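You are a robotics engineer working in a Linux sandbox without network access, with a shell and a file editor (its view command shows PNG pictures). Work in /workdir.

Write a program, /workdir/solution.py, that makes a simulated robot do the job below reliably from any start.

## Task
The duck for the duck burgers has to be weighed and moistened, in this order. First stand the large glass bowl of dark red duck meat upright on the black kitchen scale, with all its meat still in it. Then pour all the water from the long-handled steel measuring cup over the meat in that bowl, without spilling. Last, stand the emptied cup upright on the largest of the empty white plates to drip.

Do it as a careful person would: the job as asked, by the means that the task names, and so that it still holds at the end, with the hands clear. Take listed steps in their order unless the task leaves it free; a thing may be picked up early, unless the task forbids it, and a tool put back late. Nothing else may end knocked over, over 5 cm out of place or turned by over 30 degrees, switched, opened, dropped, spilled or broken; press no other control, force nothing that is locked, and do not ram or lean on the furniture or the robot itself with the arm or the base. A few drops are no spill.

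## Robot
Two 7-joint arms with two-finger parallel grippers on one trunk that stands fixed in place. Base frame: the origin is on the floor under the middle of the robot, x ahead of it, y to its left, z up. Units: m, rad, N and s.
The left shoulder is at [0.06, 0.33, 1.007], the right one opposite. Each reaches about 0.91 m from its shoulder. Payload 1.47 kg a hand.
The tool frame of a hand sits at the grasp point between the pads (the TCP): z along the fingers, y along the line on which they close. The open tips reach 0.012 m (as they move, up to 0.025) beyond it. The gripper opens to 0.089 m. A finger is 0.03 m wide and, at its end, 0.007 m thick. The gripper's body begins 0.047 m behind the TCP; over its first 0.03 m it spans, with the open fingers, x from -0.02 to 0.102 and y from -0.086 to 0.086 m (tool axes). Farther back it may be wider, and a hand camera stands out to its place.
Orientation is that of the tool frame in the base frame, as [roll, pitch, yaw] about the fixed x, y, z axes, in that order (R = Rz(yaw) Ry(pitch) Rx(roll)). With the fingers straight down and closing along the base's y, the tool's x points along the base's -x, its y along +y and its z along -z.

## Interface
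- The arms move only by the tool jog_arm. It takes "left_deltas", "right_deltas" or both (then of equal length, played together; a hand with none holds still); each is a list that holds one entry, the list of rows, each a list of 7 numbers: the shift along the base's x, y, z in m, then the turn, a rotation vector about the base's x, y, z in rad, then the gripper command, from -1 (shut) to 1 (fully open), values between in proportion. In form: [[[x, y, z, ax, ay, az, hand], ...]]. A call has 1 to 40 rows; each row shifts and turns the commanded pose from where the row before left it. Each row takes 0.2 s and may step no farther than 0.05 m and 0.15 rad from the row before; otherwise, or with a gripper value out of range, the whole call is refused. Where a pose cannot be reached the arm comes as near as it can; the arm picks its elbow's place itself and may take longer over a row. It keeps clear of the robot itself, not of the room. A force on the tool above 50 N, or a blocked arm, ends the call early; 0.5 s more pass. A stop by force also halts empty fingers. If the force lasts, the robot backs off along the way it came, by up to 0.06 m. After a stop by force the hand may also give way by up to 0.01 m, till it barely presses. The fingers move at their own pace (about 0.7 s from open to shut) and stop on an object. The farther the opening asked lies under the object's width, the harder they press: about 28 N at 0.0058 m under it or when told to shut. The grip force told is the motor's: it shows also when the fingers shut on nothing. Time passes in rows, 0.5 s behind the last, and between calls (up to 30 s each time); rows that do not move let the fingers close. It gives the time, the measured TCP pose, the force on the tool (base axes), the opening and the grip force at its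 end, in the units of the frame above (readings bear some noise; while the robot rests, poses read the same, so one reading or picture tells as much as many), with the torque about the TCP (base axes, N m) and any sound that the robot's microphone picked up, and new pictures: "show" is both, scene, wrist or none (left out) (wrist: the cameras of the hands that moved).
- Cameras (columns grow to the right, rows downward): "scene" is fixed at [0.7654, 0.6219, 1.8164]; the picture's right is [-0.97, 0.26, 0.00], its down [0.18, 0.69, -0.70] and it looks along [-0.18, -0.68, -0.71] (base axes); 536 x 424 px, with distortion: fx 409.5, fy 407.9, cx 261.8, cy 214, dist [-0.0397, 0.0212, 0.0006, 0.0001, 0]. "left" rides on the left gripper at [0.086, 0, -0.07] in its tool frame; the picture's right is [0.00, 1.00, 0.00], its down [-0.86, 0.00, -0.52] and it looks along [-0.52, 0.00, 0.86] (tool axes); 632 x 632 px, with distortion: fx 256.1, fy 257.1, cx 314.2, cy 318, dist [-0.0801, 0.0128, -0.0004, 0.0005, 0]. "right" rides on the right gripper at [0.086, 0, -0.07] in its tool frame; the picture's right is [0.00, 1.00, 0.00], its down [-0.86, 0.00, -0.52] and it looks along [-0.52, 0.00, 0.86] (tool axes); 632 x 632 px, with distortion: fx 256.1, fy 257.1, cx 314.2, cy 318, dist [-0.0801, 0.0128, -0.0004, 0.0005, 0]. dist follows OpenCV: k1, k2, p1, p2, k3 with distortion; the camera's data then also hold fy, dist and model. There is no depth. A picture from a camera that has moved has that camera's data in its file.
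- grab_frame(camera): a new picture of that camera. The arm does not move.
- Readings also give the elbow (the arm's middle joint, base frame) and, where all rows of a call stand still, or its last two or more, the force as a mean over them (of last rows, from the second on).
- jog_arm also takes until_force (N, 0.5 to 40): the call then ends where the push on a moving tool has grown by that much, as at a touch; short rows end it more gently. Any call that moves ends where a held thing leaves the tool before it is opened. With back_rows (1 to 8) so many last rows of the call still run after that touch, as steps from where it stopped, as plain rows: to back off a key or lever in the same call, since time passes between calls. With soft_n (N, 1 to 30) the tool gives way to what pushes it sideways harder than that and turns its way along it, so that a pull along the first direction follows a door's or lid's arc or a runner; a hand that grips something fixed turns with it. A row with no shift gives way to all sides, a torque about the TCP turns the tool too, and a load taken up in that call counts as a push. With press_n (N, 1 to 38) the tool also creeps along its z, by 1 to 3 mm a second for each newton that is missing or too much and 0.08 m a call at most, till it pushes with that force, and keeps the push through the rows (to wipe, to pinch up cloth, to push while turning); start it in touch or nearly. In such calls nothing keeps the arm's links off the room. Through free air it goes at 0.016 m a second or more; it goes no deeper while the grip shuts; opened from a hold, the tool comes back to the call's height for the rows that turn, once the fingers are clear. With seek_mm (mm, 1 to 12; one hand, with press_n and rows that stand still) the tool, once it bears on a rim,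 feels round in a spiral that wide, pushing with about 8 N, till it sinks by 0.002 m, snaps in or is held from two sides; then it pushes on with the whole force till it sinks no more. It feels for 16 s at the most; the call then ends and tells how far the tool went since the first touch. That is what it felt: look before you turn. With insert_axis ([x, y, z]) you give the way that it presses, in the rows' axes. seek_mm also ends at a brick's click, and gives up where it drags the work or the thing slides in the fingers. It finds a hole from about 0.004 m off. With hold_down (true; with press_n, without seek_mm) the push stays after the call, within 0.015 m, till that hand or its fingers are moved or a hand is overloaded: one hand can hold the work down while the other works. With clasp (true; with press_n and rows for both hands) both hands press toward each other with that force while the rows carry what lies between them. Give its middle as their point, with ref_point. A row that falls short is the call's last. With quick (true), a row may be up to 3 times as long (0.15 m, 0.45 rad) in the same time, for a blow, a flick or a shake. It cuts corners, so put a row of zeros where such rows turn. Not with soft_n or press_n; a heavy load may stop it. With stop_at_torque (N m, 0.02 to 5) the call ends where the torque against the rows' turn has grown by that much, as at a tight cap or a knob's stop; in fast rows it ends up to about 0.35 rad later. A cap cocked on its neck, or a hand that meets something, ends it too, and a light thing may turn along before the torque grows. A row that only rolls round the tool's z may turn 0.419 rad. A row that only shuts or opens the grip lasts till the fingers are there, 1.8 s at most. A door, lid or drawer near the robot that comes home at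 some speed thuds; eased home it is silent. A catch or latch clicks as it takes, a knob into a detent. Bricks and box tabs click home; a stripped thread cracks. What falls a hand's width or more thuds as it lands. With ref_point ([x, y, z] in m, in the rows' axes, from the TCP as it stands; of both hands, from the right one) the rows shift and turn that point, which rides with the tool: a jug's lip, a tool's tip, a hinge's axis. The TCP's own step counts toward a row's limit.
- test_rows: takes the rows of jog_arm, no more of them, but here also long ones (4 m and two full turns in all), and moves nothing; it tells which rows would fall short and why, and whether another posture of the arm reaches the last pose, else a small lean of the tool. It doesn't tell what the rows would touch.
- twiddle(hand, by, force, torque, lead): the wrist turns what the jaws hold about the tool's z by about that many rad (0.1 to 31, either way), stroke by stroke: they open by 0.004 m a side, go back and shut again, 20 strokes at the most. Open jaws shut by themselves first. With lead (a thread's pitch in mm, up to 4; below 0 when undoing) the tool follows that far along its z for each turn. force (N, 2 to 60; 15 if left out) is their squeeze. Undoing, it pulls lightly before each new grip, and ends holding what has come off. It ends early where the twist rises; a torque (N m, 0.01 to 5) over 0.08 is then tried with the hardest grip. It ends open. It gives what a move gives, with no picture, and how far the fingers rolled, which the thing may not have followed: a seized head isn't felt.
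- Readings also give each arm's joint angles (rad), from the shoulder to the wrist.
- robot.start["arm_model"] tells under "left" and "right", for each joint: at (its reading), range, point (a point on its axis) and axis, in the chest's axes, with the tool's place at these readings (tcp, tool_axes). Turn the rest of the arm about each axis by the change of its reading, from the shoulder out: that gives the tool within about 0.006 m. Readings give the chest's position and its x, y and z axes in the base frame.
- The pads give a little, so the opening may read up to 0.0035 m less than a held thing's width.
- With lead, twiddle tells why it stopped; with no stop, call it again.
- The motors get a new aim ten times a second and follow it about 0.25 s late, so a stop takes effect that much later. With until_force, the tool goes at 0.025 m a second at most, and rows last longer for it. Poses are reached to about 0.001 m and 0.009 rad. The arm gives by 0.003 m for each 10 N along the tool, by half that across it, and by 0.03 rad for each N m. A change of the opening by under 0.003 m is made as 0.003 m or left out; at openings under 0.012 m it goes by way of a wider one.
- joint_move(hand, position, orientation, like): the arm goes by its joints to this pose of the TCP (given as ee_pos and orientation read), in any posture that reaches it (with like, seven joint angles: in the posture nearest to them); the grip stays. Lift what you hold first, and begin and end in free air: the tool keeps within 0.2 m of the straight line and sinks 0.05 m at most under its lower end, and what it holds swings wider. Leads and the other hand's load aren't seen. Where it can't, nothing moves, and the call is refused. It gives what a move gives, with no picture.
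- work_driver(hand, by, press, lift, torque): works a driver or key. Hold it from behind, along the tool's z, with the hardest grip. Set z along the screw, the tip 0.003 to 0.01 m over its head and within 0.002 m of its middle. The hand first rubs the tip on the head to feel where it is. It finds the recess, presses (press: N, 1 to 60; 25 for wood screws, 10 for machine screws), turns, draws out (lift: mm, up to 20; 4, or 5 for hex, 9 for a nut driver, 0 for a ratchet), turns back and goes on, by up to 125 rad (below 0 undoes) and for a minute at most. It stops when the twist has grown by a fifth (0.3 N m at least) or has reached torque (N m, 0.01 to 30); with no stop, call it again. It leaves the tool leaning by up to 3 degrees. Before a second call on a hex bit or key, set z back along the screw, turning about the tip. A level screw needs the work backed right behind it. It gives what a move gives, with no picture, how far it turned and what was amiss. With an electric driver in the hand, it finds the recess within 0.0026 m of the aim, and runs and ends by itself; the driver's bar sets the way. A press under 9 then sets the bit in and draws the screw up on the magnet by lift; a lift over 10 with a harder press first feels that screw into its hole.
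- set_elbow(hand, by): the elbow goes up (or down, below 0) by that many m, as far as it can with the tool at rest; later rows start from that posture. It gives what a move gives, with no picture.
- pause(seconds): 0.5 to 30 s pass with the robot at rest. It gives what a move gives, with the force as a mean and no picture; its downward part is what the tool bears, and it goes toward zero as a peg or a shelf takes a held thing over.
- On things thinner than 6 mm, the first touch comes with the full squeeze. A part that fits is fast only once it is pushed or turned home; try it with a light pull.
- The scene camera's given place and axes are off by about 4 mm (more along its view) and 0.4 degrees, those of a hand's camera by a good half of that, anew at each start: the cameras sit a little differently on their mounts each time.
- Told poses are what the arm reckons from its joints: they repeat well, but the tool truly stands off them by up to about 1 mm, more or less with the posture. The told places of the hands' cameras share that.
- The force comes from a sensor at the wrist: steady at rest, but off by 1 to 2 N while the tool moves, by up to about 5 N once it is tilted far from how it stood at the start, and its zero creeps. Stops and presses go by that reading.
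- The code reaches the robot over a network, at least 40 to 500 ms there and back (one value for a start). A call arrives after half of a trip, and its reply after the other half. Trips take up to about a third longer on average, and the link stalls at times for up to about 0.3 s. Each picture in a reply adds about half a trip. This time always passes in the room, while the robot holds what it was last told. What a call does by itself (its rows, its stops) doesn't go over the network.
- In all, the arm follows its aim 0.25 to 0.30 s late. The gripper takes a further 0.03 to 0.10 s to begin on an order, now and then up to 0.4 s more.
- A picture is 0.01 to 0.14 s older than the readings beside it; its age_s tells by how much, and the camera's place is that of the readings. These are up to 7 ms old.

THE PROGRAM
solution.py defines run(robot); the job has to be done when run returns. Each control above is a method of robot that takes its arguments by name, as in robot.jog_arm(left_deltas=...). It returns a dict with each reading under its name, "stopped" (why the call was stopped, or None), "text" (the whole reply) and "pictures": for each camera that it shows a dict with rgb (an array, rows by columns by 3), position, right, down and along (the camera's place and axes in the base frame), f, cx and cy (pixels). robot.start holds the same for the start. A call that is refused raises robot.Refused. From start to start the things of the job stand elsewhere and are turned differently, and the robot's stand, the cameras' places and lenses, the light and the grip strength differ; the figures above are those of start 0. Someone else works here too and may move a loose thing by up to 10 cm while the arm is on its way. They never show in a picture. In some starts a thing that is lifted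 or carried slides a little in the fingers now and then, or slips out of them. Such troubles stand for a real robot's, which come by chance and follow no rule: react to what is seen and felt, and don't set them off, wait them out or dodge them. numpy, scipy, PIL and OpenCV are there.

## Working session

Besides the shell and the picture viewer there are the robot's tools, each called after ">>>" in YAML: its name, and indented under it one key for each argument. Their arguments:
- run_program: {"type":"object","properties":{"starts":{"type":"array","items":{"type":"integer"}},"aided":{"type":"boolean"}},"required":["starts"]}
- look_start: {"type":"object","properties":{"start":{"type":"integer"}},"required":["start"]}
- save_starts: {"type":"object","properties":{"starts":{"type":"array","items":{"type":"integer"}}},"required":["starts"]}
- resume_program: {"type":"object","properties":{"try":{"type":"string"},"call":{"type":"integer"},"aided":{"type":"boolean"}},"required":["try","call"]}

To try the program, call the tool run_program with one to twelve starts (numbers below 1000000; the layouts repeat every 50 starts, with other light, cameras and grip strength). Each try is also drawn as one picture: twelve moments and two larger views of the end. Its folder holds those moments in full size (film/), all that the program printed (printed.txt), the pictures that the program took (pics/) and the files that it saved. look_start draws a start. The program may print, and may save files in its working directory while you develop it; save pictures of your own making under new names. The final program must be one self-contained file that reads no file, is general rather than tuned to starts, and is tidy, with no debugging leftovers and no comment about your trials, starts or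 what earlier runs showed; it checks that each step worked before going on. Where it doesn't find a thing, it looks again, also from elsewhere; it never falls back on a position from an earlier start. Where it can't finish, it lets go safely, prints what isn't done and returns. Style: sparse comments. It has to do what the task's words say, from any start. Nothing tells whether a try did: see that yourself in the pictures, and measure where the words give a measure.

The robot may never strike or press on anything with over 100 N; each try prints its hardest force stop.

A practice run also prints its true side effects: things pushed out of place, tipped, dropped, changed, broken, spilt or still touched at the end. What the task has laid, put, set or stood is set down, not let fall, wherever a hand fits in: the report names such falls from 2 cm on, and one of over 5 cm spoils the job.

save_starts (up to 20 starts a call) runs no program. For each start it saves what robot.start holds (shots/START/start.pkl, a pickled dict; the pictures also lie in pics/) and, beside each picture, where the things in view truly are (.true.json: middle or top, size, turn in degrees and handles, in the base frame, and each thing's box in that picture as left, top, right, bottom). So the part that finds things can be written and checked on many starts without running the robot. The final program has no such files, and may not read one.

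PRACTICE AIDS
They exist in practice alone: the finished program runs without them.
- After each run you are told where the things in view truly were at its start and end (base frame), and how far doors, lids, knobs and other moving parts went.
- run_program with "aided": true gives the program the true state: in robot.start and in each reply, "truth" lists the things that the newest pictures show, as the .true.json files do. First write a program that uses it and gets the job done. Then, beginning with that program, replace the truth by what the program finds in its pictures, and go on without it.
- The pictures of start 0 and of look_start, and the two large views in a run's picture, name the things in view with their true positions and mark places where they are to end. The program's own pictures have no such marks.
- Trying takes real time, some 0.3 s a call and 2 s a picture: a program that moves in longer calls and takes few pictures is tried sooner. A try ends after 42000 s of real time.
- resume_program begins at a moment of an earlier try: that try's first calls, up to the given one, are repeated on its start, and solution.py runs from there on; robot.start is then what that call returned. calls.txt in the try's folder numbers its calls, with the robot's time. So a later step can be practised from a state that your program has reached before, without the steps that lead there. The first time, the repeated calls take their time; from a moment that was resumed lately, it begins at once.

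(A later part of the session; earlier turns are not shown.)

```bash
cd /workdir && cat src/4_plan.py
```

```text
# Planning. Shapes are rows of balls: x, y, z, radius.

Plan = namedtuple("Plan", "cost arm grasp lip toward", defaults=(None, None))
LIFT = 0.02
BULK = {"bowl": (BOWL_RADIUS, BOWL_HEIGHT), "herbs": (HERBS_RADIUS, HERBS_HEIGHT),
        "plate": (PLATE_RADIUS, PLATE_HEIGHT), "scale": (SCALE_LENGTH / 2, SCALE_HEIGHT)}
POUR_TILTS = rad(np.arange(0, 111, 10))

FINGERS = np.array([(x, side * y, z, r) for side in (-1, 1) for x, y, z, r in (
    (-0.009, 0.044, 0.009, 0.008), (0.009, 0.044, 0.009, 0.008),
    (0, 0.052, -0.02, 0.015), (0, 0.067, -0.047, 0.019))])
HAND = np.array([
    (0, -0.05, -0.075, 0.024), (0, 0.05, -0.075, 0.024), (0, 0, -0.075, 0.03),
    (-0.015, 0, -0.1, 0.04), (0, 0, -0.14, 0.048), (0, 0, -0.19, 0.045), (0, 0, -0.245, 0.055),
    (0.05, 0, -0.09, 0.018), (0.086, 0, -0.08, 0.026)])
CUP = np.vstack([
    np.c_[np.vstack([circle(CUP_RADIUS, h, 16) for h in (0, CUP_HEIGHT)]), np.full(32, 0.002)],
    [(x, 0, CUP_HEIGHT, HANDLE_WIDTH / 2) for x in np.linspace(0.05, HANDLE_END - 0.005, 5)]])

# Angle of the handle from the fingers' direction, lean of the fingers, depth under the rim.
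CUP_GRASPS = [*product((0, -18, 18, -35, 35, -50, 50), (44, 50, 55), (0.008, 0.016)),
              *product((180, -164, 164, -148, 148), (39, 43), [0.014]),
              *product((180, -164, 164, -148, 148), [47], [0.008])]


def placed(frame, balls):
    return np.c_[apply(frame, balls[:, :3]), balls[:, 3]]


def hand_balls(arm, tool):
    """The hand behind its fingers, with the wrist on the shoulder's side or below."""
    back, along = backed(tool, WRIST_BACK)[:3, 3], tool[:3, 2]
    sides = [v - (v @ along) * along for v in (arm.shoulder - back, -UP)]
    wrists = [(*(back + WRIST_SIDE * v / (norm(v) + 1e-9)), 0.045) for v in sides]
    return np.vstack([placed(tool, HAND), wrists])


def clearance(balls, place, radius, height):
    out = np.maximum(norm(balls[:, :2] - place[:2, 3], axis=1) - radius, 0)
    over = np.maximum(balls[:, 2] - place[2, 3] - height, 0)
    return np.min(np.hypot(out, over) - balls[:, 3])


def cheapest(options):
    return min(options, key=lambda option: option[0])


def ranked(plans):
    return sorted((plan for plan in plans if plan.cost < BARRED), key=lambda plan: plan.cost)


def stand_off(grasp):
    return raised(backed(grasp, 0.05), 0.025)


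def pan_of(scale):
    return scale @ pose((-PAN_OFFSET, 0, SCALE_HEIGHT))


def pouring(grip, bowl, lip, toward, tilt):
    """Tool pose with the cup tilted over its lip, as low over the bowl's middle as is safe."""
    cup = pose(axes=turn(tilt * np.cross(UP, heading(lip))))
    cup = pose(axes=turn((toward - azimuth((cup @ inv(grip))[:3, 2])) * UP)) @ cup
    cup = shifted(cup, -apply(cup, CUP_RADIUS * heading(lip) + CUP_HEIGHT * UP))
    tool = cup @ inv(grip)
    x, y, z, radius = np.vstack([placed(cup, CUP), placed(tool, FINGERS), placed(tool, HAND)]).T
    out = np.hypot(x, y) - BOWL_RADIUS
    dip = np.maximum(out - radius - 0.015, 0) + np.clip(-out - radius - 0.015, 0, 0.012)
    lift = np.max(radius - z - dip) + np.interp(tilt, rad([0, 40]), [0.04, 0.016])
    return shifted(tool, bowl[:3, 3] + (BOWL_HEIGHT + lift) * UP)


class Planner:
    """Chooses grasps and poses. Beside the stretch of counter that the job's things span,
    anything up to a bottle's height may stand, so the hands keep out of there."""

    def __init__(self, arms, places):
        self.arms, self.places = arms, places
        self.failed = []
        spots = np.array([place[:2, 3] for place in places.values()])
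        self.right, self.left = spots[:, 1].min() - 0.2, spots[:, 1].max() + 0.13
        self.front = spots[:, 0].min() - 0.13

    def cost(self, arm, tool, grip=None):
        hand = hand_balls(arm, tool)
        balls = np.vstack([hand, placed(tool, FINGERS)])
        stretch = arm.stretch(tool)
        cost = penalty(stretch, 0.59, STRETCHED) + penalty(stretch, 0.25, FOLDED)
        cost += penalty(abs(wrap(azimuth(tool[:3, 2]) - arm.bearing(tool))), 0, rad(75))
        cost += penalty(np.min(hand[4:, 2] - hand[4:, 3]) - COUNTER - LOW_CLUTTER, 0.025, 0.005)
        if grip is not None:
            balls = np.vstack([balls, placed(tool @ grip, CUP)])
        x, y, z, radius = balls.T
        gap = np.max([np.minimum(self.left - y, y - self.right), self.front - x,
                      z - COUNTER - TALL_CLUTTER], axis=0) - radius
        return cost + penalty(gap.min(), 0.05, 0.005)

    def cost_among_bowls(self, arm, tool):
        balls = np.vstack([hand_balls(arm, tool), placed(tool, FINGERS)])
        gap = clearance(balls, self.places["bowl"], *BULK["bowl"])
        cost = self.cost(arm, tool) + penalty(gap, 0.03, 0.002)
        if "herbs" in self.places:
            gap = clearance(balls, self.places["herbs"], *BULK["herbs"])
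            cost += 200 * max(0.008 - gap, 0)
        return cost

    def failures(self, arm, tool):
        steps = [difference(plan.grasp, tool) for plan in self.failed if plan.arm is arm]
        return sum(norm(shift) < 0.02 and norm(spin) < rad(12) for shift, spin in steps)

    @staticmethod
    def standing(arm, grip, place, cost):
        """Cost and tool pose for standing a held thing upright at a place."""
        straight = arm.bearing(place) - azimuth(inv(grip)[:3, 2])
        tools = [upright(*place[:3, 3], straight + aside) @ inv(grip)
                 for aside in rad([0, -10, 10, -25, 25])]
        return cheapest((cost(arm, raised(tool, 0.015)), tool) for tool in tools)

    def on_scale(self, arm, grip):
        return self.standing(arm, grip, pan_of(self.places["scale"]), self.cost)

    def on_plate(self, arm, grip):
        plate, options = self.places["plate"], []
        for short in (0.0, 0.008, 0.016):
            place = shifted(plate, PLATE_WELL * UP - short * heading(arm.bearing(plate)))
            cost, tool = self.standing(arm, grip, place, self.cost_among_bowls)
            options.append((cost + 35 * short, tool))
        return cheapest(options)

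    def bowl_plans(self, meat, at_hand):
        """Pinches of the bowl's wall, best where no meat lies against it."""
        bowl, plans = self.places["bowl"], []
        for arm, at, lean in product(self.arms, rad(np.arange(0, 360, 5)), rad([-50, -42, 42, 50])):
            out, along = heading(at), np.cross(UP, heading(at))
            across = out * np.cos(BOWL_FLARE) - UP * np.sin(BOWL_FLARE)
            downhill = -UP * np.cos(BOWL_FLARE) - out * np.sin(BOWL_FLARE)
            z = downhill * np.cos(lean) + along * np.sin(lean)
            y = across * np.sign(np.cross(across, z)[2])
            point = bowl[:3, 3] + BOWL_HEIGHT * UP + (BOWL_RADIUS - 0.0015) * out + 0.015 * downhill
            tool = pose(point - 0.002 * np.sign(lean) * along, np.column_stack([np.cross(y, z), y, z]))
            if arm.stretch(tool) > STRETCHED:
                continue
            cost = self.cost(arm, raised(tool, 0.02)) + 2 * (abs(lean) - rad(42))
            if cost < BARRED:
                gap = np.min(norm(meat - bowl[:2, 3] - 0.054 * out[:2], axis=1), initial=0.03)
                cost += 4 * (1 - gap / 0.03) ** 2 + self.on_scale(arm, inv(tool) @ bowl)[0]
                cost += 0.3 * (1 - np.cos(at - azimuth(self.places["scale"][:3, 3] - bowl[:3, 3])))
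                plans.append(Plan(cost + 3 * self.failures(arm, tool) + 0.5 * (arm is not at_hand), arm, tool))
        return ranked(plans)

    def pours(self, plan):
        """The plan with each lip and tool azimuth that will do for pouring."""
        arm, grip, plans = plan.arm, inv(plan.grasp) @ self.places["cup"], []
        for side, aside in product(rad([-62, -45, 45, 62]), rad([-30, -15, 0, 15, 30, 45])):
            pour = plan._replace(lip=azimuth(inv(grip)[:3, 2]) + side,
                                 toward=arm.bearing(self.places["bowl"]) + aside)
            tools = self.pour_path(pour, grip, rad([0, 25, 45, 65, 90, 110]))
            fall = np.mean([tool[2, 3] for tool in tools[2:]]) - self.places["bowl"][2, 3] - BOWL_HEIGHT
            cost = max(self.cost(arm, tool, grip) for tool in tools) + 25 * fall
            plans.append(pour._replace(cost=plan.cost + cost))
        return ranked(plans)

    def pour_path(self, plan, grip, tilts):
        return [pouring(grip, self.places["bowl"], plan.lip, plan.toward, tilt) for tilt in tilts]

    def to_bowl(self, plan, tool, grip):
        """A full cup's way: close over the counter till something is near, then up and over the bowl."""
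        def room(step):
            balls = np.vstack([hand_balls(plan.arm, step), placed(step, FINGERS), placed(step @ grip, CUP)])
            return np.array([clearance(balls, self.places[name], *BULK[name])
                             for name in BULK if name in self.places])

        goal = self.pour_path(plan, grip, [0])[0]
        rise, needed = goal[2, 3] - tool[2, 3], np.minimum(room(tool) - 0.001, 0.03)
        steps = (between(tool, raised(goal, -rise), share) for share in np.linspace(0, 1, 20))
        *_, beside = takewhile(lambda step: all(room(step) > needed), steps)
        return [beside, raised(beside, rise), goal]

    def cup_plans(self, full):
        """Grasps round the cup's body. A full cup may have to change hands after the pour."""
        cup, plans = self.places["cup"], []
        for arm, (handle, lean, depth) in product(self.arms, CUP_GRASPS):
            axes = tool_axes(azimuth(cup[:3, 0]) - rad(handle), rad(lean))
            tool = pose(cup[:3, 3] + (CUP_HEIGHT - depth) * UP, axes)
            cost = max(self.cost_among_bowls(arm, backed(tool, by)) for by in (0, 0.035, 0.07))
            if cost < BARRED:
                cost += min(self.on_plate(arm, inv(tool) @ cup)[0], 20 if full else BARRED)
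                cost += 0.3 * (abs(handle) >= 50) + 150 * (0.016 - depth) + 3 * self.failures(arm, tool)
                plans.append(Plan(cost, arm, tool))
        if full:
            plans = sum(islice(filter(None, map(self.pours, ranked(plans))), 12), [])
        return ranked(plans)

    def route(self, name, plan):
        """The tool's way from before the grasp to where the thing is wanted."""
        arm, grip = plan.arm, inv(plan.grasp) @ self.places[name]
        way = [stand_off(plan.grasp), plan.grasp, raised(plan.grasp, LIFT)]
        if plan.lip is not None:
            return way + self.to_bowl(plan, way[-1], grip) + self.pour_path(plan, grip, POUR_TILTS)
        goal = (self.on_scale if name == "bowl" else self.on_plate)(arm, grip)[1]
        return way + [arm.within_reach(raised(tool, 0.08)) for tool in (plan.grasp, goal)] + [goal]

    def choose(self, name, plans, afresh):
        """The best of the ranked plans once the strain on the joints is counted, or None."""
        best = None
        for plan in plans[:60]:
            bound = best.cost if best else BARRED
            if plan.cost < bound:
                cost = plan.cost + 2 * plan.arm.strain(self.route(name, plan), afresh)
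                best = plan._replace(cost=cost) if cost < bound else best
        return best
```

```bash
cd /workdir && cat src/5_job.py
```

```text
# The job

# Opening to come in with, opening to squeeze with, and the widths that mean a good grip.
Jaws = namedtuple("Jaws", "open shut least most")
JAWS = {"bowl": Jaws(0.032, 0.0, 0.002, 0.013), "cup": Jaws(OPEN, 0.06, 0.073, 0.083)}
SUPPORTS = {"scale": (0.095, SCALE_HEIGHT), "plate": (0.08, PLATE_WELL)}
OUTLOOKS = [(0.34, 0.24, 15), (0.48, 0.08, 0), (0.46, 0.42, 35)]
FAR_ERROR = 0.035
TOUCH = 3.5
ROUNDS = 12


class Job:
    def __init__(self, robot):
        self.robot = robot
        self.arms = [Arm(robot, "right"), Arm(robot, "left")]
        self.places = {}
        self.planner = None
        self.held = self.grip = None
        self.meat = None
        self.poured = False
        self.doubts = set()

    # Looking

    def view(self, camera=None):
        camera = camera or self.arm.name
        hiding = [apply(arm.tool, shape) for arm in self.arms if arm.name == camera
                  for shape in (PALM, *finger_shapes(arm.width))]
        if self.held:
            hiding.append(apply(self.arm.tool @ self.grip, OPAQUE[self.held]))
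        return View(self.robot.grab_frame(camera=camera)["pictures"][camera], hiding)

    def find(self, view, name, around, reach=NEARBY):
        """Like View.find, with the bowl or the cup at the height of what it stands on."""
        place = view.find(name, around, reach)
        if place is None or name not in JAWS:
            return place
        level = COUNTER + max((height for support, (radius, height) in SUPPORTS.items()
                               if support in self.places and apart(place, self.places[support]) < radius),
                              default=0)
        if abs(level - place[2, 3]) < 0.002:
            return place
        return view.find(name, upright(*place[:2, 3], level), 0.04)

    def note(self, name, place, error):
        """Keep a thing's known place unless a sighting differs by more than it may be off."""
        if name not in self.places or apart(place, self.places[name]) > error:
            self.places[name] = place

    def use(self, arm):
        for other in self.arms:
            if other is not arm:
                other.park()
        self.arm = arm

    def survey(self, *needed):
        """Search the counter from high up, from one outlook after another, till these are found."""
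        missing = [name for name in LOOKS if name in needed or name not in self.places]
        arms = sorted(self.arms, key=lambda arm: arm is not self.arm)
        for arm, (ahead, inward, toward) in product(arms, OUTLOOKS):
            self.use(arm)
            arm.swing(pose(arm.shoulder + (ahead, -inward * arm.side, 0.3),
                           tool_axes(-rad(toward) * arm.side, rad(46))))
            view = self.view()
            for name in list(missing):
                place = self.find(view, name, self.places[name]) if name in self.places else None
                if place is None:
                    place = self.find(view, name, upright(0.7, 0, COUNTER), 0.6)
                if place is not None:
                    self.note(name, place, FAR_ERROR)
                    missing.remove(name)
            if not set(missing) & set(needed):
                return
        raise Trouble("not found standing upright: " + ", ".join(name for name in missing if name in needed))

    def inspect(self, name):
        """Measure a thing's place from close above it, and give the view."""
        for height in (0.29, 0.29, 0.36, 0.26):
            before = self.places[name]
            self.use(min(self.arms, key=lambda arm: self.planner.cost(arm, arm.viewpoint(before, height))
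                         + BARRED / 2 * (arm is not self.arm)))
            self.arm.hover(self.arm.viewpoint(before, height))
            view = self.view()
            place = self.find(view, name, before)
            if place is None:
                self.survey(name)
            else:
                self.places[name] = place
                if apart(place, before) < 0.04:
                    return view
        raise Trouble(f"the {name} could not be made out from close by")

    def inspect_bowl(self):
        """Measure the bowl's place and give the points that its meat covers."""
        meat = self.inspect("bowl").meat(self.places["bowl"])
        self.meat = self.meat or len(meat)
        if len(meat) < 0.7 * self.meat:
            self.doubts.add("the bowl seems to hold less meat than before")
        return meat

    def glance(self, name):
        """Check without moving, by any camera, where a thing stands now. False if none shows it."""
        before = self.places[name]
        other = next(arm.name for arm in self.arms if arm is not self.arm)
        for camera, error in ((self.arm.name, 0.005), (other, FAR_ERROR), ("scene", FAR_ERROR)):
            place = self.find(self.view(camera), name, before)
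            if place is not None:
                if place[:3, 0] @ before[:3, 0] < 0:
                    place = place @ upright(0, 0, 0, np.pi)
                self.note(name, place, error)
                return True
        return False

    def bowl_on_scale(self):
        return apart(self.places["bowl"], pan_of(self.places["scale"])) < 0.035

    def cup_on_plate(self):
        return apart(self.places["cup"], self.places["plate"]) < 0.032

    def seen_in_hand(self, name, grip):
        picture = self.robot.grab_frame(camera=self.arm.name)["pictures"][self.arm.name]
        return View(picture, [apply(self.arm.tool, PALM)]).in_hand(name, self.arm.tool, grip)

    def gripping(self):
        return JAWS[self.held].least < self.arm.width < JAWS[self.held].most

    def check_grip(self):
        """Follow the held thing if it has slid in the fingers, and say whether it has."""
        if not self.gripping():
            raise Trouble(f"the {self.held} is not held properly")
        grip = self.seen_in_hand(self.held, self.grip)
        if grip is None:
            return False
        shift, spin = difference(inv(self.grip), inv(grip))
        slid = norm(shift) > 0.009 or norm(spin) > rad(8)
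        if slid:
            self.grip = grip
        return slid

    # Handling

    def look_again(self, name, plan):
        before, place = self.places[name], self.find(self.view(), name, self.places[name])
        if place is None:
            self.planner.failed.append(plan)
            raise Trouble(f"the {name} is not to be seen before the fingers")
        self.places[name] = place
        shift, spin = difference(before, place)
        if norm(shift) > 0.015 or norm(spin) > rad(12):
            raise Trouble(f"the {name} has been moved")

    def reach_for(self, name, plan):
        """Bring the open fingers round a thing, looking on the way, and give the plan as it now stands."""
        arm, planner = self.arm, self.planner
        grip = inv(plan.grasp) @ self.places[name]
        arm.opening = JAWS[name].open
        arm.hover(arm.within_reach(raised(stand_off(plan.grasp), 0.06)))
        self.look_again(name, plan)
        arm.move(stand_off(self.places[name] @ inv(grip)))
        self.look_again(name, plan)
        grasp = self.places[name] @ inv(grip)
        plan = plan._replace(grasp=grasp)
        final = planner.choose(name, [plan] if plan.lip is None else planner.pours(plan), afresh=False)
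        if not (final and arm.can_follow(planner.route(name, final))
                and arm.follow([backed(grasp, 0.04), grasp], speed=0.03, until_force=6)):
            planner.failed.append(plan)
            raise Trouble(f"the {name} could not be taken this way")
        if self.seen_in_hand(name, grip) is None:
            raise Trouble(f"the {name} is not between the fingers")
        return final

    def pick(self, name, plans):
        plan = self.planner.choose(name, plans, afresh=True)
        if plan is None:
            raise Trouble(f"no grasp of the {name} is within reach")
        self.use(plan.arm)
        plan = self.reach_for(name, plan)
        self.arm.set_opening(JAWS[name].shut)
        if not JAWS[name].least < self.arm.width < JAWS[name].most:
            self.planner.failed.append(plan)
            self.arm.set_opening(JAWS[name].open)
            raise Trouble(f"the fingers did not shut on the {name} alone")
        self.held, self.grip = name, inv(self.arm.tool) @ self.places[name]
        self.arm.move(raised(self.arm.tool, LIFT), speed=0.03)
        self.check_grip()
        return plan

    def carry(self, tool, height):
        """Take the held thing, its foot at this height, to above where this tool pose puts it."""
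        arm = self.arm
        arm.rise(arm.tool[2, 3] + height - (arm.tool @ self.grip)[2, 3], speed=0.06)
        arm.move(arm.within_reach(raised(tool, height - (tool @ self.grip)[2, 3])), speed=0.08)
        self.check_grip()

    def set_down(self, tool):
        """Lower the held thing till it bears on its support, and let go. An early touch is tried again."""
        arm = self.arm
        arm.move(raised(tool, np.clip(arm.tool[2, 3] - tool[2, 3], 0.01, 0.03)), speed=0.06)
        arm.wait(0.5)
        hanging = arm.load
        for depth, early in ((0.008, 0.008), (0.02, 0.04)):
            touched = not arm.follow([raised(tool, -depth)], speed=0.01, until_force=TOUCH)
            if arm.load < hanging - 2.5 or touched and arm.tool[2, 3] < tool[2, 3] + early:
                return self.release((tool @ self.grip)[2, 3])
        raise Trouble(f"nothing bears the {self.held} where it was to stand")

    def release(self, level):
        self.places[self.held] = upright(*(self.arm.tool @ self.grip)[:2, 3], level)
        self.arm.set_opening(JAWS[self.held].open)
        self.held = None
        self.withdraw()

    def withdraw(self):
        arm = self.arm
        if arm.tool[2, 3] < COUNTER + 0.16:
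            arm.move(backed(arm.tool, 0.035), raised(backed(arm.tool, 0.06), 0.03), speed=0.05)
        arm.opening = OPEN

    def let_go(self):
        """Stand what is held back where it came from, or else below the hand, and get clear."""
        arm = self.arm
        arm.wait(1.0)
        if self.held and arm.width < JAWS[self.held].shut + 0.002:
            self.doubts.add(f"the {self.held} slipped out of the fingers"
                            + (" and may have spilt" if self.held == "cup" and not self.poured else ""))
            self.places[self.held] = upright(*(arm.tool @ self.grip)[:2, 3], COUNTER)
            self.held = None
        if not self.held:
            return self.withdraw()
        home = self.places[self.held] @ inv(self.grip)
        try:
            if apart(arm.tool, home) > 0.02:
                arm.rise(home[2, 3] + (0.14 if self.held == "cup" else 0.085), speed=0.06)
                arm.move(pose(arm.tool[:3, 3], home[:3, :3]),
                         arm.within_reach(raised(home, arm.tool[2, 3] - home[2, 3])), speed=0.08)
            self.set_down(home)
        except Trouble:
            if not self.held:
                raise
            lowest = pose((*arm.tool[:2, 3], home[2, 3] - 0.02), arm.tool[:3, :3])
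            arm.follow([lowest], speed=0.015, until_force=TOUCH)
            self.release(COUNTER)

    # The steps

    def weigh(self):
        meat = self.inspect_bowl()
        if self.bowl_on_scale():
            return
        arm = self.pick("bowl", self.planner.bowl_plans(meat, self.arm)).arm
        for short in (0.2, 0.0):
            tool = self.planner.on_scale(arm, self.grip)[1]
            share = min(short / max(apart(arm.tool, tool), 0.01), 1)
            self.carry(between(tool, arm.tool, share), COUNTER + LOW_CLUTTER + 0.025)
            self.glance("scale")
        self.stand(self.planner.on_scale, "scale")
        self.inspect_bowl()

    def stand(self, aim, support):
        cost, tool = aim(self.arm, self.grip)
        if cost >= BARRED:
            raise Trouble(f"the {support} is out of this hand's reach")
        if apart(self.arm.tool, tool) > 0.04:
            self.carry(tool, (self.arm.tool @ self.grip)[2, 3])
        self.set_down(aim(self.arm, self.grip)[1])

    def tilt(self, plan, tilts, spin):
        self.arm.move(*self.planner.pour_path(plan, self.grip, tilts), speed=0.06, spin=spin)
        return self.check_grip()

    def pour(self):
        self.inspect("cup")
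        self.glance("plate")
        plan = self.pick("cup", self.planner.cup_plans(full=True))
        seen = self.glance("bowl")
        if self.bowl_on_scale():
            for tool in self.planner.to_bowl(plan, self.arm.tool, self.grip):
                self.arm.move(tool, speed=0.07)
            self.check_grip()
            self.tilt(plan, POUR_TILTS[:3], 0.25)
            seen |= self.glance("bowl")
        if not (seen and self.bowl_on_scale()):
            self.let_go()
            self.inspect("bowl")
            raise Trouble("the bowl was not seen on the scale")
        for first in (2, 5, 8):
            slid = self.tilt(plan, POUR_TILTS[first:first + 4], 0.15)
        if slid:
            self.tilt(plan, POUR_TILTS[-1:], 0.15)
        self.arm.wait(2.0)
        if not self.gripping() or (self.arm.tool @ self.grip)[2, 2] > np.cos(rad(100)):
            raise Trouble("the cup was not tipped far enough to empty it")
        self.poured = True
        self.tilt(plan, POUR_TILTS[:4:-1], 0.42)
        self.tilt(plan, POUR_TILTS[5::-1], 0.42)

    def rest_cup(self):
        if not self.held:
            self.inspect("plate")
            self.inspect("cup")
            if self.cup_on_plate():
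                return
            self.pick("cup", self.planner.cup_plans(full=False))
        seen = self.glance("plate")
        for height in (SCALE_HEIGHT + BOWL_HEIGHT + 0.028, LOW_CLUTTER):
            cost, tool = self.planner.on_plate(self.arm, self.grip)
            if cost < BARRED:
                if self.arm.strain([raised(tool, height), tool]) > 2 * SLIGHT:
                    self.arm.swing(tool)
                self.carry(tool, COUNTER + height)
                seen |= self.glance("plate")
        if not seen:
            raise Trouble("the plate is not to be seen")
        self.stand(self.planner.on_plate, "plate")
        self.inspect("cup")
        self.glance("plate")

    def undone(self):
        """The steps that are still to do, in their order."""
        known = self.planner is not None
        steps = ((self.weigh, "stand the bowl on the scale", known and self.bowl_on_scale()),
                 (self.pour, "pour the water over the meat", self.poured),
                 (self.rest_cup, "stand the cup on the plate",
                  self.poured and not self.held and self.cup_on_plate()))
        return [(step, words) for step, words, done in steps if not done]

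    def advance(self):
        if self.planner is None:
            for arm in self.arms:
                arm.unwind()
            self.survey("scale", "plate", "bowl", "cup")
            self.planner = Planner(self.arms, self.places)
        step, _ = self.undone()[0]
        step()
        if not self.undone():
            self.inspect_bowl()
            self.glance("cup")


def run(robot):
    job = Job(robot)
    reason = "it did not hold when checked"
    try:
        for _ in range(ROUNDS):
            try:
                job.advance()
            except (Trouble, robot.Refused) as trouble:
                reason = trouble
                job.let_go()
            if not job.undone():
                break
        job.arm.rise(ALOFT)
    except (Trouble, robot.Refused) as trouble:
        reason = trouble
    for doubt in job.doubts:
        print(f"Note: {doubt}.")
    if job.undone():
        print(f"Not done: {'; '.join(words for _, words in job.undone())} ({reason}).")
    else:
        print("The bowl is on the scale, the water is poured and the cup is on the plate.")
```

```bash
cd /workdir && cat src/2_vision.py; cat dev/build.sh dev/log_tail.py dev/trace.py dev/summ.py
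```

```text
# Vision. A thing's look is made of parts: lines that show as edges and patches of a colour.
# Round parts look the same however the thing is turned.

Part = namedtuple("Part", "weight shows points")
Look = namedtuple("Look", "round turned enough")


def ring(radius, height):
    points = circle(radius, height, 64)
    return np.vstack([points, points[:1]])


def disc(radii, height):
    return np.vstack([circle(radius, height, 14) for radius in radii])


def scale_border(margin):
    x, y, z = ring(1.0, SCALE_HEIGHT - 0.002).T
    size = np.maximum(abs(x), abs(y))
    return np.c_[x / size * (SCALE_LENGTH / 2 + margin), y / size * (SCALE_WIDTH / 2 + margin), z]


def handle_line(*offsets):
    return grid(np.linspace(CUP_RADIUS + 0.01, HANDLE_END - 0.008, 14), offsets, [CUP_HEIGHT])


BOWL_RIM = [Part(0.2, "edge", ring(BOWL_RADIUS + by, BOWL_HEIGHT)) for by in (-0.002, 0, 0.002)]
LOOKS = {
    "scale": Look(
        [Part(0.3, "black", disc((0.05, 0.075), SCALE_HEIGHT)),
         Part(-0.15, "grey", circle(0.15, SCALE_HEIGHT, 30))],
        [Part(0.5, "edge", scale_border(0)),
         Part(0.3, "grey", scale_border(-0.01)[::2]),
         Part(-0.3, "grey", scale_border(0.014)[::2]),
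         Part(-0.15, "black", grid((0.077, 0.087), np.linspace(-0.025, 0.025, 6), [SCALE_HEIGHT]))], 0.68),
    "plate": Look(
        [Part(0.5, "edge", ring(PLATE_RADIUS, PLATE_HEIGHT)),
         Part(0.5, "white", disc((0.06, 0.08, 0.092), PLATE_HEIGHT)),
         Part(-0.4, "white", circle(PLATE_RADIUS + 0.01, PLATE_HEIGHT, 30))], [], 0.58),
    "bowl": Look([*BOWL_RIM, Part(0.6, "meat", disc((0.012, 0.024, 0.036), 0.045))], [], 0.58),
    "cup": Look(
        [Part(0.5, "edge", ring(CUP_RADIUS, CUP_HEIGHT)),
         Part(0.15, "grey", disc((0.018, 0.032), CUP_HEIGHT)),
         Part(0.15, "steel", disc((0.018, 0.032), CUP_HEIGHT)),
         Part(-0.15, "steel", circle(0.05, CUP_HEIGHT, 24))],
        [Part(0.12, "edge", handle_line(-HANDLE_WIDTH / 2)),
         Part(0.12, "edge", handle_line(HANDLE_WIDTH / 2)),
         Part(0.1, "grey", handle_line(0)),
         Part(-0.05, "grey", handle_line(-HANDLE_WIDTH, HANDLE_WIDTH))], 0.75),
    "herbs": Look(
        [Part(0.5, "edge", ring(HERBS_RADIUS, HERBS_HEIGHT)),
         Part(0.5, "green", disc((0.012, 0.026), 0.025))], [], 0.45),
}
HELD_LOOKS = {
    "bowl": BOWL_RIM,
    "cup": [Part(0.4, "edge", ring(CUP_RADIUS, CUP_HEIGHT)), Part(0.2, "edge", ring(0.036, 0.002))],
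}
OPAQUE = {
    "bowl": np.vstack([circle(0.03, 0.005), circle(0.055, 0.05)]),
    "cup": np.vstack([circle(CUP_RADIUS), circle(CUP_RADIUS, CUP_HEIGHT)]),
}
PALM = grid([0.03], (-0.055, 0, 0.055), (-0.047, -0.08))


def finger_shapes(width):
    """Corners of the fingers and their links in the tool frame."""
    pad = width / 2
    tip = np.sqrt(0.055 ** 2 - (pad - 0.009) ** 2) - 0.031
    finger = [(pad, tip), (pad + 0.007, tip), (pad + 0.011, tip - 0.045), (pad, tip - 0.045)]
    link = [(pad, tip - 0.035), (pad + 0.012, tip - 0.038), (pad + 0.032, tip - 0.06),
            (0.06, -0.09), (0.01, -0.075)]
    return [np.array([(x, side * y, z) for x in (-0.015, 0.015) for y, z in profile])
            for side in (-1, 1) for profile in (finger, link)]


def ramp(value, low, high):
    return np.clip((value - low) / (high - low), 0, 1)


def colour_maps(log_rgb):
    """How far each pixel has each colour, whatever the picture's cast and brightness."""
    green = log_rgb[..., 1]
    red, blue = log_rgb[..., 0] - green, log_rgb[..., 2] - green
    for spread in (0.3, 0.15, 0.1):
        neutral = (abs(red) < spread) & (abs(blue) < 0.7 * spread) & (green > 3.6) & (green < 5.5)
        if neutral.any():
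            red, blue = red - np.median(red[neutral]), blue - np.median(blue[neutral])
    wood = (red > 0.25) & (blue < -0.2)
    light = green - np.median(green[wood] if wood.any() else green)
    grey = ramp(np.hypot(red, blue), 0.26, 0.14)
    white = grey * ramp(light, 0.1, 0.4)
    crimson = ramp(red, 0.25, 0.4) * ramp(red, 1.2, 1.0) * ramp(blue + 0.15 * red, -0.07, 0.0)
    return {"grey": grey, "white": white, "steel": grey - white,
            "black": grey * ramp(light, -0.15, -0.5),
            "meat": crimson * ramp(light + red, -0.85, -0.6),
            "green": ramp(red, 0.16, 0.06) * ramp(blue, -0.08, -0.18) * ramp(light, -0.2, -0.5)}


def edge_field(log_rgb):
    """Gradient directions with doubled angle, so that an edge's polarity does not matter."""
    gx, gy = (cv2.Sobel(log_rgb, cv2.CV_32F, dx, 1 - dx, scale=1 / 8) for dx in (1, 0))
    strength = cv2.GaussianBlur((gx * gx + gy * gy).sum(2), (0, 0), 1.0) + 0.05 ** 2
    return np.dstack([(gx * gx - gy * gy).sum(2), 2 * (gx * gy).sum(2)]) / strength[..., None]


class View:
    """A picture as maps of colour and edge direction, blank where the given shapes hide it."""

    def __init__(self, picture, hiding=()):
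        self.picture = picture
        self.position = np.asarray(picture["position"], np.float32)
        self.axes = np.array([picture[name] for name in ("right", "down", "along")], np.float32)
        log_rgb = np.log(cv2.GaussianBlur(picture["rgb"].astype(np.float32), (0, 0), 0.9) + 8)
        hidden = np.zeros(log_rgb.shape[:2], np.uint8)
        for shape in hiding:
            cv2.fillConvexPoly(hidden, cv2.convexHull(self.project(shape).astype(np.int32)), 1)
        self.free = 1 - cv2.dilate(hidden, np.ones((9, 9))).astype(np.float32)
        self.colours = {name: share * self.free for name, share in colour_maps(log_rgb).items()}
        edges = edge_field(log_rgb) * self.free[..., None]
        self.edges = [cv2.GaussianBlur(edges, (0, 0), blur) for blur in (4.0, 2.2, 1.2)]

    def project(self, points):
        x, y, z = np.moveaxis((np.asarray(points, np.float32) - self.position) @ self.axes.T, -1, 0)
        z = np.maximum(z, 0.45 * np.hypot(x, y) + 1e-6)
        x, y = x / z, y / z
        square = x * x + y * y
        k1, k2, p1, p2, k3 = map(float, self.picture.get("dist", (0,) * 5))
        gain = 1 + square * (k1 + square * (k2 + square * k3)) + 2 * p1 * y + 2 * p2 * x
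        fx, fy = self.picture["f"], self.picture.get("fy", self.picture["f"])
        return np.stack([self.picture["cx"] + fx * (x * gain + p2 * square),
                         self.picture["cy"] + fy * (y * gain + p1 * square)], -1)

    @staticmethod
    def sample(image, pixels):
        return cv2.remap(image, pixels.astype(np.float32), None, cv2.INTER_LINEAR)

    def score(self, parts, poses, sharpness):
        """How well the picture shows these parts at each of the poses."""
        if len(poses) > 4000:
            return np.concatenate([self.score(parts, half, sharpness) for half in np.array_split(poses, 2)])
        total = np.zeros(len(poses))
        for weight, shows, points in parts:
            pixels = self.project(points @ poses[:, :3, :3].transpose(0, 2, 1) + poses[:, None, :3, 3])
            if shows == "edge":
                dx, dy = np.moveaxis(np.diff(pixels, axis=1), -1, 0)
                pixels = (pixels[:, 1:] + pixels[:, :-1]) / 2
                a, b = np.moveaxis(self.sample(self.edges[sharpness], pixels), -1, 0)
                values = (a * (dy * dy - dx * dx) - 2 * b * dx * dy) / (dx * dx + dy * dy + 1e-6)
            else:
                values = self.sample(self.colours[shows], pixels)
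            seen = self.sample(self.free, pixels).mean(1)
            lacking = np.maximum(0.5 - seen, 0)
            total += weight * (values.mean(1) + lacking * (weight < 0)) / (seen + lacking)
        return total

    def refine(self, parts, before, after, twists, steps):
        """Score and pose of the best fit near the twists, which act between the two poses."""
        moves = grid(*[(-1, 0, 1)] * len(steps)) @ steps
        for level, keep in enumerate((30, 20, 10, 5, 3, 1)):
            if level:
                twists = np.unique((twists[:, None] + moves / 2 ** level).reshape(-1, 6).round(6), axis=0)
            scores = self.score(parts, before @ twisted(twists) @ after, min(level, 2))
            twists = twists[np.argsort(-scores)[:keep]]
        return scores.max(), before @ twisted(twists)[0] @ after

    def candidates(self, name, around, reach):
        look, around = LOOKS[name], pose(around[:3, 3])
        step = np.clip(6 * norm(around[:3, 3] - self.position) / self.picture["f"], 0.004, 0.011)
        span = np.arange(-np.ceil(reach / step), np.ceil(reach / step) + 1) * step
        places = grid(span, span, [0], [0], [0], [0])
        scores = self.score(look.round, around @ twisted(places), 0)
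        peaks = np.flatnonzero(scores == ndimage.maximum_filter(scores.reshape(len(span), -1), 7).ravel())
        near = np.arange(-2, 3) * (0.012 if name == "scale" else step / 2)
        nearby = grid(near, near, [0], [0], [0], rad(np.arange(0, 360, 5)) if look.turned else [0])
        steps = np.diag([step, step, 0.01, 0, 0, rad(5)])[[0, 1, 2, 5] if look.turned else [0, 1, 2]]
        return [self.refine(look.round + look.turned, around, np.eye(4), places[peak] + nearby, steps)
                for peak in peaks[np.argsort(-scores[peaks])[:7 if reach > NEARBY else 3]]]

    def find(self, name, around, reach):
        """Pose of a thing that stands upright within reach of a place and at its height, or None."""
        score, place = max(self.candidates(name, around, reach), key=lambda fit: fit[0])
        return raised(place, around[2, 3] - place[2, 3]) if score > LOOKS[name].enough else None

    def in_hand(self, name, tool, grip):
        """Pose in the tool frame of a thing that may have slid or swung between the pads, or None."""
        forward = np.cross((0, 1, 0), grip[:3, 2])
        forward /= norm(forward)
        pads = pose(axes=np.column_stack([forward, (0, 1, 0), np.cross(forward, (0, 1, 0))]))
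        unit = np.array([0.003] * 3 + [rad(4)] * 3)
        slides, swings = range(-9, 5), range(-6, 7)
        if name == "cup":
            wide, free = grid(range(-5, 6), [0], slides, [0], swings, [0]), [0, 1, 2, 4]
        else:
            wide, free = grid([0], [0], slides, swings, swings, [0]), [1, 2, 3, 4]
        kept, slid = (
            self.refine(HELD_LOOKS[name], tool @ pads, inv(pads) @ grip, twists * unit, np.diag(unit)[free])
            for twists in (wide[abs(wide).sum(1) <= 1], wide))
        score, thing = slid if slid[0] > kept[0] + 0.04 else kept
        return inv(tool) @ thing if score > 0.22 else None

    def meat(self, bowl):
        """Points of a 3 mm grid over the bowl at which meat shows."""
        span = np.arange(-BOWL_RADIUS, BOWL_RADIUS, 0.003)
        points = grid(span, span, [0.042])
        points = points[norm(points[:, :2], axis=1) < BOWL_RADIUS - 0.008] + bowl[:3, 3]
        share = self.sample(cv2.GaussianBlur(self.colours["meat"], (0, 0), 3), self.project(points[None]))
        return points[share[0] > 0.4, :2]


cd /workdir
cat src/1_core.py src/2_vision.py src/3_arm.py src/4_plan.py src/5_job.py > solution.py
[ "$1" = dev ] && cat dev/log_tail.py dev/trace.py >> solution.py
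python3 -m py_compile solution.py; wc -l solution.py


import pickle, traceback
_NAMES={'bowl':'large glass bowl','scale':'kitchen scale pan','cup':'measuring cup','plate':'side plate'}
_TRUTH={}
def _true_pose(name,t):
    c=np.array(t.get('centre',t.get('top')))
    if name=='cup':
        y=rad(t['yaw']);return upright(*(c-.0435*heading(y)-.026*UP),y)
    if name=='bowl': return upright(*(c-.038*UP))
    if name=='plate': return upright(c[0],c[1],COUNTER)
    return upright(*c)
class _Spy:
    def __init__(s,robot):
        s.robot=robot;s.start=robot.start;s.Refused=robot.Refused;s.meta=[];s.moves=[];s.n=0;s.last=robot.start;s.shown={};s.note(robot.start)
    def note(s,r):
        for t in r.get('truth',[]):
            for k,v in _NAMES.items():
                if t['name']==v: _TRUTH[k]=t
    def __getattr__(s,m):
        def call(**k):
            s.n+=1
            r=getattr(s.robot,m)(**k);s.note(r)
            if m=='grab_frame':
                tag='/'.join(f.name for f in traceback.extract_stack()[-6:-2] if f.name not in('run','_run','<module>'))
                s.meta.append(dict(tag=tag,camera=k['camera'],truth=dict(_TRUTH),state={a:b for a,b in s.last.items() if a not in('pictures','text','truth','arm_model')}))
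                print('  pic',len(s.meta)-1,k['camera'],tag)
            elif m=='test_rows': print('  test',r['text'])
            else:
                s.moves.append((m,k,*[{a:b for a,b in x.items() if a not in('pictures','text','truth','arm_model')} for x in(s.last,r)]))
                s.last=r;a=k.get('hand') or ('left' if 'left_deltas' in k else 'right' if 'right_deltas' in k else s.a);s.a=a
                o=f"  {r['time']} {m[:5]} {a[0]} p{np.round(r[a+'_ee_pos'],3).tolist()} q{np.round(r[a+'_joint angles'],1).tolist()} e{r[a+'_elbow'][2]:.2f} w{r[a+'_width']} g{r[a+'_grasp_force']} f{r[a+'_wrist_force']}".replace(', ',' ')
                T=pose(r[a+'_ee_pos'],Rotation.from_euler('xyz',r[a+'_orientation']).as_matrix())
                for n,t in _TRUTH.items():
                    v=(t.get('centre',t.get('top'))[:2 if n=='plate' else 3],t.get('tilt') or 0)
                    if s.shown.get(n)!=v:
                        s.shown[n]=v;o+=f" |{n}{v[0]} t{v[1]}".replace(', ',' ')
                        if r[a+'_grasp_force']>5: o+=f" in{(apply(inv(T),t.get('centre',t.get('top')))*1000).round().astype(int).tolist()}"
                if r['stopped']: o+=' STOP '+r['stopped'][:110]
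                o+=''.join(f' {x}={r[x]}' for x in r if 'sound' in x or 'hear' in x or 'short' in x)
                print(o)
            return r
        return call
_run=run
def run(robot):
    spy=_Spy(robot)
    try: _run(spy)
    except Trouble as e: print('TROUBLE',e);print(spy.last['text']);[spy.grab_frame(camera=c) for c in('left','right','scene')]
    finally:
        pickle.dump((robot.start['arm_model'],spy.moves),open('moves.pkl','wb'));pickle.dump(spy.meta,open('meta.pkl','wb'));print(' '*2000)


def _wrap(cls,name,show):
    f=getattr(cls,name)
    def g(self,*a,**k):
        try: r=f(self,*a,**k)
        except Trouble as e:
            if name in('advance','let_go'): print('RETRY',name,e)
            raise
        o=show(self,r,*a)
        if o: print(o)
        return r
    setattr(cls,name,g)
def _err(n,p):
    if n not in _TRUTH: return ''
    T=_true_pose(n,_TRUTH[n]);return f" err{((p[:2,3]-T[:2,3]-[.018*(n=='scale'),0])*1000).round().astype(int).tolist()}"
def _cands(s,r,n,*a):
    b=max(r,key=lambda f:f[0]);return f"  see {n} {b[0]:.2f} {b[1][:3,3].round(3).tolist()} yaw{np.degrees(azimuth(b[1][:3,0])):.0f}{_err(n,b[1])}"+(' MISS' if b[0]<=LOOKS[n].enough else '')
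def _inh(s,r,n,tool,grip):
    if r is None: return 'NOTE in_hand none '+n
    a,b=difference(inv(grip),inv(r));return f"  inhand {n} {norm(a)*1000:.0f}mm {np.degrees(norm(b)):.0f}deg"
def _plan(s,r,*a):
    if r: p=r;return f"plan {p.arm.name} c{p.cost:.1f} az{np.degrees(azimuth(p.grasp[:3,2])):.0f} lean{np.degrees(np.arccos(-p.grasp[2,2])):.0f} z{p.grasp[2,3]:.3f}"+(f" lip{np.degrees(p.lip):.0f} to{np.degrees(p.toward):.0f}" if p.lip is not None else '')
_wrap(View,'candidates',_cands);_wrap(View,'in_hand',_inh);_wrap(View,'meat',lambda s,r,*a:f'  meat {len(r)}')
_wrap(Planner,'choose',_plan)
_wrap(Job,'advance',lambda *a:None);_wrap(Job,'let_go',lambda *a:None);_wrap(Job,'check_grip',lambda s,r:'NOTE slid' if r else None)
import sys,re,numpy as np
for d in sys.argv[1:]:
    print('==',d);last={};pos={}
    for l in open(d+'/printed.txt'):
        if re.match(r'(RETRY|MOVED|TROUBLE|weight|plan|Not|NOTE)',l) or ('STOP' in l and 'as was ask' not in l): print('   ',re.sub(r' q\[.*?\] e[0-9.]+','',l.strip())[:170])
        for m in re.finditer(r'\|(\w+)\[([^\]]*)\] t(\S+)(?: in\[([^\]]*)\])?',l):
            n=m.group(1);p=np.array(m.group(2).split(),float)
            if m.group(4):
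                v=np.array(m.group(4).split(','),float)
                if np.linalg.norm(v)<110:
                    if n not in last or np.linalg.norm(v-last[n])>4.5: print('     ',l.split()[0],n,'in',v,'t',m.group(3),'z',p[-1],re.search(r' w\S+',l).group(0));last[n]=v
                    pos[n]=p;continue
            if n in pos and np.linalg.norm(p-pos[n])>0.006: print('      SHIFT',l.split()[0],n,pos[n],p,m.group(3))
            pos[n]=p
```

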